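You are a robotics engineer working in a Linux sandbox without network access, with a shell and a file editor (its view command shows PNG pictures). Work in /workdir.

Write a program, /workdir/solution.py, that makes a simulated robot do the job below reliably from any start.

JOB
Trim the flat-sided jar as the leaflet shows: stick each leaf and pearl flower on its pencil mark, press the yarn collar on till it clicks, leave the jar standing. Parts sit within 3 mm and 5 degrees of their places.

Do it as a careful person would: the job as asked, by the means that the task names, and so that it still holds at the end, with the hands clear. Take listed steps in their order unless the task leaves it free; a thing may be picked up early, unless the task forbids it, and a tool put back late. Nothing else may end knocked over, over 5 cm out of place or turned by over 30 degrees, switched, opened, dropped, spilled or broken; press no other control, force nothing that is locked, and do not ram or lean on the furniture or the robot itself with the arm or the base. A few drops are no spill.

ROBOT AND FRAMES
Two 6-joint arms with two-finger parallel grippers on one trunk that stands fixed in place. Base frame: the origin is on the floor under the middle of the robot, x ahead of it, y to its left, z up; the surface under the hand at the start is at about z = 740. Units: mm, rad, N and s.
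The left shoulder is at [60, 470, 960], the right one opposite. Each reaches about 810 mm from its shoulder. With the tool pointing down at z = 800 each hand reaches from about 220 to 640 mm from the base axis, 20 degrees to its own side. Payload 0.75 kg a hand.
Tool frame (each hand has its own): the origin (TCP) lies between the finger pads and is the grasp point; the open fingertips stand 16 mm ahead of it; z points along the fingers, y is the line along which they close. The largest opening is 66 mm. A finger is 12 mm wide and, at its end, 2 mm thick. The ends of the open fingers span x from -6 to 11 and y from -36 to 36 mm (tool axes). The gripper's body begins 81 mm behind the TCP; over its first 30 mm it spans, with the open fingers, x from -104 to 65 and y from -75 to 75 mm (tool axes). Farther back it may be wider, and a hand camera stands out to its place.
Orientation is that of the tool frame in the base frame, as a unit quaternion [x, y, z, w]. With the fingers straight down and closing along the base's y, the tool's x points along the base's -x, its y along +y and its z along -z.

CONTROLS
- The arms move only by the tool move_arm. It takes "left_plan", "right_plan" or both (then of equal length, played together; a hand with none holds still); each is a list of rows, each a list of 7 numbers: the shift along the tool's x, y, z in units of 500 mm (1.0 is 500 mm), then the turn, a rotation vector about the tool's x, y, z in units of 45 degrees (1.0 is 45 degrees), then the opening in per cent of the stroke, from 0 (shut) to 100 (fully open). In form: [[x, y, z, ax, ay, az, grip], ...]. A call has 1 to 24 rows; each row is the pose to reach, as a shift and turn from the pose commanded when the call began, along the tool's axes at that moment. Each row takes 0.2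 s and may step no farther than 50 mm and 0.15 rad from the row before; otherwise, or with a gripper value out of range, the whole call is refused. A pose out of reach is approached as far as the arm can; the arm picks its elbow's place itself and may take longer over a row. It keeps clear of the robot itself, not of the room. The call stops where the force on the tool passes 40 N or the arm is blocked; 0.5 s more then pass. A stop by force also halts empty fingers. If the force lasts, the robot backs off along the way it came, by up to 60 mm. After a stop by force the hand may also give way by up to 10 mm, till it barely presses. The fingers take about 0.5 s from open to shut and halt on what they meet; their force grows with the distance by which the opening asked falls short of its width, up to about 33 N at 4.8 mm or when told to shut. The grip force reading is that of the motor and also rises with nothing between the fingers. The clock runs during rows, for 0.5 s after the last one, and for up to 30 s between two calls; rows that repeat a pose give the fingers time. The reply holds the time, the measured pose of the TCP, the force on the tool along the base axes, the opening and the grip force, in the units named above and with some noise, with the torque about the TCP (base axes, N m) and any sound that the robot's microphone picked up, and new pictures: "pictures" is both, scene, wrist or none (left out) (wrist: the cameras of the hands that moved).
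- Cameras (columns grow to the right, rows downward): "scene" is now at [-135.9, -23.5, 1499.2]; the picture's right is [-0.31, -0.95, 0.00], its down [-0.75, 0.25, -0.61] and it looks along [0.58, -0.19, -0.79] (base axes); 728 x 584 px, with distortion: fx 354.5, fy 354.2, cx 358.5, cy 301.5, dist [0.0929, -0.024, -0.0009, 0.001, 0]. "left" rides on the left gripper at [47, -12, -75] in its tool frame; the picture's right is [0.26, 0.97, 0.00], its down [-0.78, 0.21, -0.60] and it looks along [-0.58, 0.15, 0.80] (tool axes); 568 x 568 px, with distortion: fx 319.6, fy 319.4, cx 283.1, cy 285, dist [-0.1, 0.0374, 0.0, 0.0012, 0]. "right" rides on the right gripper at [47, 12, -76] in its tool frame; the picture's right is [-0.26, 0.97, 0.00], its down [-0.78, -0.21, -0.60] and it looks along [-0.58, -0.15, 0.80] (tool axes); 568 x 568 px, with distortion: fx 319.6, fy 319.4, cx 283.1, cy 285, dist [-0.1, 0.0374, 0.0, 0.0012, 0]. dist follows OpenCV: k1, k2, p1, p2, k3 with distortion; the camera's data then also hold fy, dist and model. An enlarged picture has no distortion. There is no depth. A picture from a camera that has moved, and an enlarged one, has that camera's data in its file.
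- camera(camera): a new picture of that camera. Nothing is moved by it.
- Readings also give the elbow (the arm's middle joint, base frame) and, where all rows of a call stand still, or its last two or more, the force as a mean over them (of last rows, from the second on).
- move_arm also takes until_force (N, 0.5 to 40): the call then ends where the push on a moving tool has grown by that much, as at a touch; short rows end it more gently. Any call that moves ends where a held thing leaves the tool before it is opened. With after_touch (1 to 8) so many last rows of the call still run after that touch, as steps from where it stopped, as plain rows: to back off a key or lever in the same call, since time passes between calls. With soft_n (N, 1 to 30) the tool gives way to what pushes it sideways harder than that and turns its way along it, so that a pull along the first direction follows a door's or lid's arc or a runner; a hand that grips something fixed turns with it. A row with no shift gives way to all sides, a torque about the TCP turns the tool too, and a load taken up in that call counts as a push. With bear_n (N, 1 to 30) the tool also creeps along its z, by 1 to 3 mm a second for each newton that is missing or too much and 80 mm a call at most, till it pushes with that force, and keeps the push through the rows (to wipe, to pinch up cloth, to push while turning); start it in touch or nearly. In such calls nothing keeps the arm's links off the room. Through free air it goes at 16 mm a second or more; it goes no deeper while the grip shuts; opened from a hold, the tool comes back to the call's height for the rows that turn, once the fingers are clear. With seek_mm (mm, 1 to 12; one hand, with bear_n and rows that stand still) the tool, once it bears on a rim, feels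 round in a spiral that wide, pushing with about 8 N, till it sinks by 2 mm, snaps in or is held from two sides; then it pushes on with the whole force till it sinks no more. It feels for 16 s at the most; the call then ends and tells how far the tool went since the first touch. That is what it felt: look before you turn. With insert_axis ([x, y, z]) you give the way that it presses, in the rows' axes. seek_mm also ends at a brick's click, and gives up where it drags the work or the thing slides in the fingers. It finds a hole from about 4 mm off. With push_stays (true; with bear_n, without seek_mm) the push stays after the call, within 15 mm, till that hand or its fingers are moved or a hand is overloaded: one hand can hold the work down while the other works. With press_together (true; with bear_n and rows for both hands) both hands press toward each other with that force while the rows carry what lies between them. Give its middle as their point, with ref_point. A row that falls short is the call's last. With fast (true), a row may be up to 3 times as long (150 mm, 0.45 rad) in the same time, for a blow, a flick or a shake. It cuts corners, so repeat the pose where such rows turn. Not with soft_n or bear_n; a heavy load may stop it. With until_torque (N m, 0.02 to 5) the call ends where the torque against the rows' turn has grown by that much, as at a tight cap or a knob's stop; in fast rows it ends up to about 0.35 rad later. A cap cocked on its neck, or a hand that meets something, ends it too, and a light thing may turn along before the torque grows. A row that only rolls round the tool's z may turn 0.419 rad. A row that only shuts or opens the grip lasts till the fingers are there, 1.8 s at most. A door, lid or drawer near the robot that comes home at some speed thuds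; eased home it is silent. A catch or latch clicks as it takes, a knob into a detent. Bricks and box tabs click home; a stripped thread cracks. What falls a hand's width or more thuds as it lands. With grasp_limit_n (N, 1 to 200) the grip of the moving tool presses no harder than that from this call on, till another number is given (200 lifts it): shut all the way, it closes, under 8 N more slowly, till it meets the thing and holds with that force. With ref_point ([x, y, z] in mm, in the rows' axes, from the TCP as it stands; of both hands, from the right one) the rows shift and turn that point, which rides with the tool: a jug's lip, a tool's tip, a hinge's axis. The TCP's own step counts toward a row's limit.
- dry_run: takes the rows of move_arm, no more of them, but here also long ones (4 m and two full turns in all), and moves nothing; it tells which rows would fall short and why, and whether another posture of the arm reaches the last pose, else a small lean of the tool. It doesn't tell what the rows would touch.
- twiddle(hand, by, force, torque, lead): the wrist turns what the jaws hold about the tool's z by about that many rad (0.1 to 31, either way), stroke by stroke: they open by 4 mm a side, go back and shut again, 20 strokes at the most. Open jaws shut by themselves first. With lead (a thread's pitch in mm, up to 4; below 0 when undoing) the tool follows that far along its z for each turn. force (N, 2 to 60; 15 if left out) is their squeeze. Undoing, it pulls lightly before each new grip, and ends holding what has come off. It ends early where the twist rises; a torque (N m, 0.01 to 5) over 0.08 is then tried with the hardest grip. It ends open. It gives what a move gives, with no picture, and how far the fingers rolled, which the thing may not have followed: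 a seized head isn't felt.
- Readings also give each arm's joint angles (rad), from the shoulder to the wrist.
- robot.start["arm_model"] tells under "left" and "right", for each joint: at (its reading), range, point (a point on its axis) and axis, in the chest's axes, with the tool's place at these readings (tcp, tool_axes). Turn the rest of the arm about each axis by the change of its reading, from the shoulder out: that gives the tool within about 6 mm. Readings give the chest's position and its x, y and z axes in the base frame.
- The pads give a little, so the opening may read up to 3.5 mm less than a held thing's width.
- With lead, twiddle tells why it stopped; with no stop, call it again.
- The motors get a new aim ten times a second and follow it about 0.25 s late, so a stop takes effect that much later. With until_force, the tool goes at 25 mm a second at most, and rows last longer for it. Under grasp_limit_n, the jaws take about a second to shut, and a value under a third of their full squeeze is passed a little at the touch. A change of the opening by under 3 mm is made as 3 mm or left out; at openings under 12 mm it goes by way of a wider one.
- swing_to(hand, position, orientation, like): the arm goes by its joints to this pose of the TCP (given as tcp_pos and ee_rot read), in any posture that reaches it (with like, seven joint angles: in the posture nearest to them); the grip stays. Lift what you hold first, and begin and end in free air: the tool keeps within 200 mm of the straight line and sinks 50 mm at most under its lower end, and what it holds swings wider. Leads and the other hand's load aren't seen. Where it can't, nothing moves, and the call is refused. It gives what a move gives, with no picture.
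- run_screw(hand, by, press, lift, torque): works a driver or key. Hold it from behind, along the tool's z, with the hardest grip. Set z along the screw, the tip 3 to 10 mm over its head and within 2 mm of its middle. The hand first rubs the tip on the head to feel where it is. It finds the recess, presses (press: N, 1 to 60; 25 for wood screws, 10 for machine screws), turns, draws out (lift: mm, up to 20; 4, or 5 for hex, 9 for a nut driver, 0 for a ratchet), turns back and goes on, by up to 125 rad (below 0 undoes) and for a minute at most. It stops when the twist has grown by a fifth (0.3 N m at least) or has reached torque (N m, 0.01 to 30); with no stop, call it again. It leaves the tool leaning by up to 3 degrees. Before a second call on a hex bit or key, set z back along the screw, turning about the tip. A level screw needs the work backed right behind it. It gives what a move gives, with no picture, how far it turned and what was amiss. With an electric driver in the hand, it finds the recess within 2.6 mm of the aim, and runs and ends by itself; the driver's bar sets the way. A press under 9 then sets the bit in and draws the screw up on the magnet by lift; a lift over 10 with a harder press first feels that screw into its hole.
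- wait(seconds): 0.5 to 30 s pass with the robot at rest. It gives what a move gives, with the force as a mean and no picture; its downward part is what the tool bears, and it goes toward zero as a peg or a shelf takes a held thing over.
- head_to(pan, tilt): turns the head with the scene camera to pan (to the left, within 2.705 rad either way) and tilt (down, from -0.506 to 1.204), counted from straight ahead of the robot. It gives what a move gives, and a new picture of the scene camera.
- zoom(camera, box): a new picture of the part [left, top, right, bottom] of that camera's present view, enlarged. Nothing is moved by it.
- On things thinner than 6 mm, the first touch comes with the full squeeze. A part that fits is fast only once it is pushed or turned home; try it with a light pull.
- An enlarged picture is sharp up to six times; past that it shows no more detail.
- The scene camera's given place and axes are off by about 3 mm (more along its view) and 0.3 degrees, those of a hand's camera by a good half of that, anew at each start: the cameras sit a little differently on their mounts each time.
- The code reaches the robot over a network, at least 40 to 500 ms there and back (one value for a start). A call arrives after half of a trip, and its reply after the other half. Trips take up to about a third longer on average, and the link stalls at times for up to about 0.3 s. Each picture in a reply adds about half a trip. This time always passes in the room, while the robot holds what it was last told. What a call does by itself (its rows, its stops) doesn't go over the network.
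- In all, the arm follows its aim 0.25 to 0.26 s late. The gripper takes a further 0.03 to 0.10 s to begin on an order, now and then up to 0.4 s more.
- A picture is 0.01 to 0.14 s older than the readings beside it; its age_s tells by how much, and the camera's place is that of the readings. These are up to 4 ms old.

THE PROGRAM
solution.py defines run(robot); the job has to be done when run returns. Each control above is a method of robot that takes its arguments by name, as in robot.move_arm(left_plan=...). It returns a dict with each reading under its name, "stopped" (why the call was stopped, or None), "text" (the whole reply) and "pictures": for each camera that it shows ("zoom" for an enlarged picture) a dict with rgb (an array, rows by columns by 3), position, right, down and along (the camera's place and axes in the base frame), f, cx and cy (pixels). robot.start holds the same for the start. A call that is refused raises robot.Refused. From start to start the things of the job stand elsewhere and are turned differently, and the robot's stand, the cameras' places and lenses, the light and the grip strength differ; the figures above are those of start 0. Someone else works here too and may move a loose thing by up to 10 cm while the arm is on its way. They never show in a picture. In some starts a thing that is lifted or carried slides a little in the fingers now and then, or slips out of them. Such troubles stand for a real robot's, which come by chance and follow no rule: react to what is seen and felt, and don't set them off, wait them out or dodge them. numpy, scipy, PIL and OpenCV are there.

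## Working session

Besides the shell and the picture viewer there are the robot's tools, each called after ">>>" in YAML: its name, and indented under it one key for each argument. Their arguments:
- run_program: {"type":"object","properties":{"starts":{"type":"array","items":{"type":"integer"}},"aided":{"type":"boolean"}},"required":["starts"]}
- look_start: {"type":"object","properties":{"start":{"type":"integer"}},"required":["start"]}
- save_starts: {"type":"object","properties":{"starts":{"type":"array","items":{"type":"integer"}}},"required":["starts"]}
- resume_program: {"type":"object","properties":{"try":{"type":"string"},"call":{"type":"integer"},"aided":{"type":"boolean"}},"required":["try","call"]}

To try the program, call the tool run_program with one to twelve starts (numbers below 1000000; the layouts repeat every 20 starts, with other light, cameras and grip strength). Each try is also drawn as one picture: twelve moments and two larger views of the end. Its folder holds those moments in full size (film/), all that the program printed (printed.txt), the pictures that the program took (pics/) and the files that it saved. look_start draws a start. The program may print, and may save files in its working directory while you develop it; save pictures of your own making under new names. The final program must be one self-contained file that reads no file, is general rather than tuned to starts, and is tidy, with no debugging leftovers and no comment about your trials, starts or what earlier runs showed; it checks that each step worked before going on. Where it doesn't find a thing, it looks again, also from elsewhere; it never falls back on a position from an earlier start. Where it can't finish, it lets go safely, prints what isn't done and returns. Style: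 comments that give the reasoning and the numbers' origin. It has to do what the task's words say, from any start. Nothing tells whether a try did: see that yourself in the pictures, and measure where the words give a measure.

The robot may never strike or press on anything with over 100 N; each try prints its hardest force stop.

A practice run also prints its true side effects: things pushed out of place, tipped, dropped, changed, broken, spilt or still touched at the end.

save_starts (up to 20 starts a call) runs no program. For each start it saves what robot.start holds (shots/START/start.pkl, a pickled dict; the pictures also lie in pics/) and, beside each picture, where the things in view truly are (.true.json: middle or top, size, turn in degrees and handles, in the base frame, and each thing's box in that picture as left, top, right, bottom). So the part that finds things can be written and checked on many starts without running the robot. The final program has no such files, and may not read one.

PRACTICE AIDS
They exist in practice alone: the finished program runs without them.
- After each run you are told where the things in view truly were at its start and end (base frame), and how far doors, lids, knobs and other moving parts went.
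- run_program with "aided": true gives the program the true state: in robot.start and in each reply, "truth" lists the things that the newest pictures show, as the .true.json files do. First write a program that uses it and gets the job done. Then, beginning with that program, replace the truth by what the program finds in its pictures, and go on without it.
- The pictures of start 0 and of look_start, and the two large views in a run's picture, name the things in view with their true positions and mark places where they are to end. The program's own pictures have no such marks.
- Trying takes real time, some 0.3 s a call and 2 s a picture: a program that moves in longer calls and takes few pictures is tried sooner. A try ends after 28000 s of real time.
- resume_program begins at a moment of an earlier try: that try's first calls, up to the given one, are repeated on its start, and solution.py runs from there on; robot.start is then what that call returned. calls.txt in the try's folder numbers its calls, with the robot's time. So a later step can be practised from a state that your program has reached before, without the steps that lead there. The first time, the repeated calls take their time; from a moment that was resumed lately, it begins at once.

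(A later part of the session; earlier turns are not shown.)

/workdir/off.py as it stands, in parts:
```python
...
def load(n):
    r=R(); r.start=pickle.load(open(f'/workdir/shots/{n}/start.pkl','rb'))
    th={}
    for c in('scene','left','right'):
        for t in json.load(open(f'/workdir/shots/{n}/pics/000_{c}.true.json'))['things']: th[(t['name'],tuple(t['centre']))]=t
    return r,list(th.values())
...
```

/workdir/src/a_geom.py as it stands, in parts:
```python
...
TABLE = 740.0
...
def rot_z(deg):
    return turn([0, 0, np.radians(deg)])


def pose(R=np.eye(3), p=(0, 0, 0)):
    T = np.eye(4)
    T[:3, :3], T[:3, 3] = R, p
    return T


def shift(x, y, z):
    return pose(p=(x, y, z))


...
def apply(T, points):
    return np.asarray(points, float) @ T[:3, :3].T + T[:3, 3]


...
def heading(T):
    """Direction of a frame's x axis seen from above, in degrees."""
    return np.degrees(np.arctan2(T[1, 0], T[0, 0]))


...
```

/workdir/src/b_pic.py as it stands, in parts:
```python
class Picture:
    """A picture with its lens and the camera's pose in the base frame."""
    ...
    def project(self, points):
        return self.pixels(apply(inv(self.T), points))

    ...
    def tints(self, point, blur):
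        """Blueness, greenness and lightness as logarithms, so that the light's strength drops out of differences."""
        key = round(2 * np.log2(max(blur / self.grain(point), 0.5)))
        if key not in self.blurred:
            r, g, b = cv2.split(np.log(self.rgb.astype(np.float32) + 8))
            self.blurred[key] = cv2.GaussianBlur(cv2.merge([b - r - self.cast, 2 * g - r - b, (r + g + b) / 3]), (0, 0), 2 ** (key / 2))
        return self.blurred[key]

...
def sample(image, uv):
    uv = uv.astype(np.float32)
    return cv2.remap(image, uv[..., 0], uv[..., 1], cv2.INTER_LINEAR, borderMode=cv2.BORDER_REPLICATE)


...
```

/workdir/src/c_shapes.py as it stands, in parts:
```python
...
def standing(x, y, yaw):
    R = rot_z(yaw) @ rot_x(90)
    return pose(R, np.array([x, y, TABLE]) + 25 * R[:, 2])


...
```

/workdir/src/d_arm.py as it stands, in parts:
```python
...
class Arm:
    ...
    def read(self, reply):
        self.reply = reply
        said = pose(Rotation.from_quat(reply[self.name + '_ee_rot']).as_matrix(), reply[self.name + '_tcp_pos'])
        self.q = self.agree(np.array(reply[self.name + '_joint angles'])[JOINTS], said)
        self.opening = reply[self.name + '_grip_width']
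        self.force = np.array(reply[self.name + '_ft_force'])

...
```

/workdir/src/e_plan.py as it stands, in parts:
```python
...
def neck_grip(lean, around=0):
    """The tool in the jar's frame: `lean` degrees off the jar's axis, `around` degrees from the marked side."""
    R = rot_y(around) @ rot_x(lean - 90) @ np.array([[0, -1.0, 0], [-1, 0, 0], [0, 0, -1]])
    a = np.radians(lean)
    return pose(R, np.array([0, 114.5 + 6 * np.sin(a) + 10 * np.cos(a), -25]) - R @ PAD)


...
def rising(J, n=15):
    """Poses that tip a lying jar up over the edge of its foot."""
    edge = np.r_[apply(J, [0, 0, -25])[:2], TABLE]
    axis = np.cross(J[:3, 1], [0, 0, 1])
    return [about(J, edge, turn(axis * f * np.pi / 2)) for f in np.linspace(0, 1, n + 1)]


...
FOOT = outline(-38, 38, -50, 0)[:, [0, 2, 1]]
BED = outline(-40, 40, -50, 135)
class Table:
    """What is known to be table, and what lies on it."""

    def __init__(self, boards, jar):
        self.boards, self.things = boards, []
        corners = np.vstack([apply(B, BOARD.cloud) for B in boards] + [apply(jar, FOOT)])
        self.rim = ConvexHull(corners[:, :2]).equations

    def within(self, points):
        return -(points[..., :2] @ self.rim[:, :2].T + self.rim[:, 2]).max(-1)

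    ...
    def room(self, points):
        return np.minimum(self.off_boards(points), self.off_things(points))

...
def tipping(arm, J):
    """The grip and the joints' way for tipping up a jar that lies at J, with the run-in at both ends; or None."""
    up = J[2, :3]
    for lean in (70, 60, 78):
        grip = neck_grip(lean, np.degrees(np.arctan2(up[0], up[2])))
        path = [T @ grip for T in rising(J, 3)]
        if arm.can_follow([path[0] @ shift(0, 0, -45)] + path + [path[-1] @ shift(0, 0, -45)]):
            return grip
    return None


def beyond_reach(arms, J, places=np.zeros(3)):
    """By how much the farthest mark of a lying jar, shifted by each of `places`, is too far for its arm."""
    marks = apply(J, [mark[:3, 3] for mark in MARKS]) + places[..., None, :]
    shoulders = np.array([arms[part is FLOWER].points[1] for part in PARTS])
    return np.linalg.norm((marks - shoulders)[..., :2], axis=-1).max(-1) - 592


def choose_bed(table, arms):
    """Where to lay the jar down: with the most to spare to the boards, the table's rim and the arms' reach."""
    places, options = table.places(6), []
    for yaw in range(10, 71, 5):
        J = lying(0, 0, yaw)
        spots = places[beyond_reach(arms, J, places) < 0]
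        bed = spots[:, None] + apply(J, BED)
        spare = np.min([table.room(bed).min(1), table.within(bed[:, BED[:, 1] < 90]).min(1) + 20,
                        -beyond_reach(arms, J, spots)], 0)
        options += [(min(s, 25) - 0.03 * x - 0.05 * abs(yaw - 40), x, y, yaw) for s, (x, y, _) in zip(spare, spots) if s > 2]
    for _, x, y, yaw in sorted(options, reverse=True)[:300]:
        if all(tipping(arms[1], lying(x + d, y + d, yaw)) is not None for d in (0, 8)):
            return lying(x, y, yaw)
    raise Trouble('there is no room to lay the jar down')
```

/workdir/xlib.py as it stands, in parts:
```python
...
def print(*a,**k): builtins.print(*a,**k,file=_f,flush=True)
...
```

```bash
cd /workdir; python3 - <<'E'
s=open('/workdir/src/e_plan.py').read()
s=s.replace("""    for lean in (70, 60, 78):
        grip = neck_grip(lean, np.degrees(np.arctan2(up[0], up[2])))
""","""    for lean, aside in ((70, 0), (70, -12), (70, 12), (70, -22), (70, 22), (78, -22), (78, 22), (60, -22), (60, 22)):
        grip = neck_grip(lean, np.degrees(np.arctan2(up[0], up[2])) + aside)
""")
s=s.replace("""    def __init__(self, boards, jar):
        self.boards, self.things = boards, []
        corners = np.vstack([apply(B, BOARD.cloud) for B in boards] + [apply(jar, FOOT)])
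""","""    def __init__(self, picture, boards):
        self.boards, self.things = boards, []
        corners = np.vstack([apply(B, BOARD.cloud) for B in boards])
        xs, ys = corners[:, 0].min() + 20 - np.arange(0, 200, 4), np.linspace(*[B[1, 3] for B in boards], 40)
        grid = np.stack(np.meshgrid(xs, ys, [TABLE]), -1)[:, :, 0]
        light = sample(picture.tints(corners[0], 1), picture.project(grid))[..., 2]
        edge = np.median(abs(light[:, 3:] - light[:, :-3]), 0) > 0.1
        if edge.any():
            corners = np.vstack([corners, grid[[0, -1], edge.argmax()]])
""")
s=s.replace("table.within(bed[:, BED[:, 1] < 90]).min(1) + 20","table.within(bed[:, BED[:, 1] < 100]).min(1)")
open('/workdir/src/e_plan.py','w').write(s)
E
cat > t2.py <<'E'
from off import *
class Th:
    def __init__(s,T,shape): s.T,s.shape=T,shape
for n in range(20):
    r,T=load(n); arms=[Arm(r,'left'),Arm(r,'right')]; g=lambda s:[t for t in T if s in t['name']]
    j=g('sided')[0]; J=standing(*j['centre'][:2],j['yaw']); B=[pose(rot_z(b['yaw']),(*b['centre'][:2],740)) for b in g('board')]
    tb=Table(Picture(r.start['pictures']['scene']),B); tb.things=[Th(shift(*c['centre']),COLLAR) for c in g('collar')]; t0=time.time()
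    print(n,j['centre'][:2],'edge',round(400-tb.within(np.array([400,-50.]))),end=' ')
    try: L=choose_bed(tb,arms)
    except Trouble: print(n,'none'); continue
    bed=apply(L,BED); G=tipping(arms[1],L); w=(rising(L)[-1]@G@shift(0,0,-245))[:3,3]; lf=g('leaflet')
    print(L[:2,3],round(heading(L)),'room',round(tb.room(bed).min()),'rim',round(tb.within(bed[BED[:,1]<100]).min()),'reach',round(beyond_reach(arms,L)),'lean',round(np.degrees(np.arccos(-G[1,2]))),round(np.degrees(np.arctan2(-G[0,2],-G[2,2]))),'wrist',w.round(),round(time.time()-t0,1))
E
python3 t2.py
```

```text
0 [455.0, -100.0] edge 253 [368. -86.] 40 room 29 rim 28 reach -29 lean 70 0 wrist [ 535. -285.  952.] 0.2
1 [455.0, -100.0] edge 282 [368. -80.] 40 room 29 rim 30 reach -35 lean 70 0 wrist [ 535. -279.  952.] 0.2
2 [505.0, -50.0] edge 303 [416. -62.] 40 room 27 rim 26 reach -26 lean 70 -12 wrist [ 542. -289.  952.] 0.2
3 [505.0, -50.0] edge 305 [410. -68.] 30 room 82 rim 26 reach -28 lean 70 -12 wrist [ 495. -313.  952.] 0.2
4 [505.0, -50.0] edge 302 [416. -62.] 40 room 72 rim 26 reach -26 lean 70 -12 wrist [ 542. -289.  952.] 0.2
5 [505.0, -150.0] edge 306 [422. -50.] 55 room 21 rim 21 reach -23 lean 70 -12 wrist [ 603. -236.  952.] 0.2
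6 [455.0, 50.0] edge 255 [368. -32.] 40 room 41 rim 25 reach -28 lean 70 -12 wrist [ 494. -259.  952.] 0.2
7 [455.0, -100.0] edge 275 [374. -86.] 40 room 30 rim 30 reach -27 lean 70 0 wrist [ 541. -285.  952.] 0.2
8 [455.0, -100.0] edge 251 [368. -68.] 40 room 30 rim 29 reach -45 lean 70 0 wrist [ 535. -267.  952.] 0.2
9 [505.0, -50.0] edge 308 [416. -68.] 35 room 45 rim 24 reach -25 lean 70 -12 wrist [ 522. -305.  952.] 0.2
10 [505.0, -50.0] edge 304 [410. -68.] 30 room 54 rim 27 reach -28 lean 70 -12 wrist [ 495. -313.  952.] 0.2
11 [455.0, 0.0] edge 261 [374. -32.] 40 room 99 rim 25 reach -25 lean 70 -12 wrist [ 500. -259.  952.] 0.2
12 [448.0, -44.0] edge 252 [374. -20.] 55 room 28 rim 27 reach -25 lean 70 -12 wrist [ 555. -206.  952.] 0.2
13 [455.0, -100.0] edge 252 [368. -44.] 40 room 28 rim 29 reach -39 lean 70 -12 wrist [ 494. -271.  952.] 0.2
14 [455.0, -150.0] edge 254 [368. -86.] 45 room 27 rim 24 reach -25 lean 70 0 wrist [ 552. -270.  952.] 0.2
15 [505.0, -50.0] edge 301 [416. -62.] 40 room 49 rim 27 reach -26 lean 70 -12 wrist [ 542. -289.  952.] 0.1
16 [427.0, -96.0] edge 253 [368. -32.] 40 room 84 rim 27 reach -28 lean 70 -12 wrist [ 494. -259.  952.] 0.2
17 [505.0, -50.0] edge 301 [416. -62.] 40 room 33 rim 27 reach -26 lean 70 -12 wrist [ 542. -289.  952.] 0.1
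18 [455.0, -50.0] edge 252 [368. -38.] 40 room 31 rim 28 reach -33 lean 70 -12 wrist [ 494. -265.  952.] 0.2
19 [405.0, -150.0] edge 277 [356. -62.] 70 room 21 rim 21 reach -26 lean 70 -12 wrist [ 579. -195.  952.] 0.3
```

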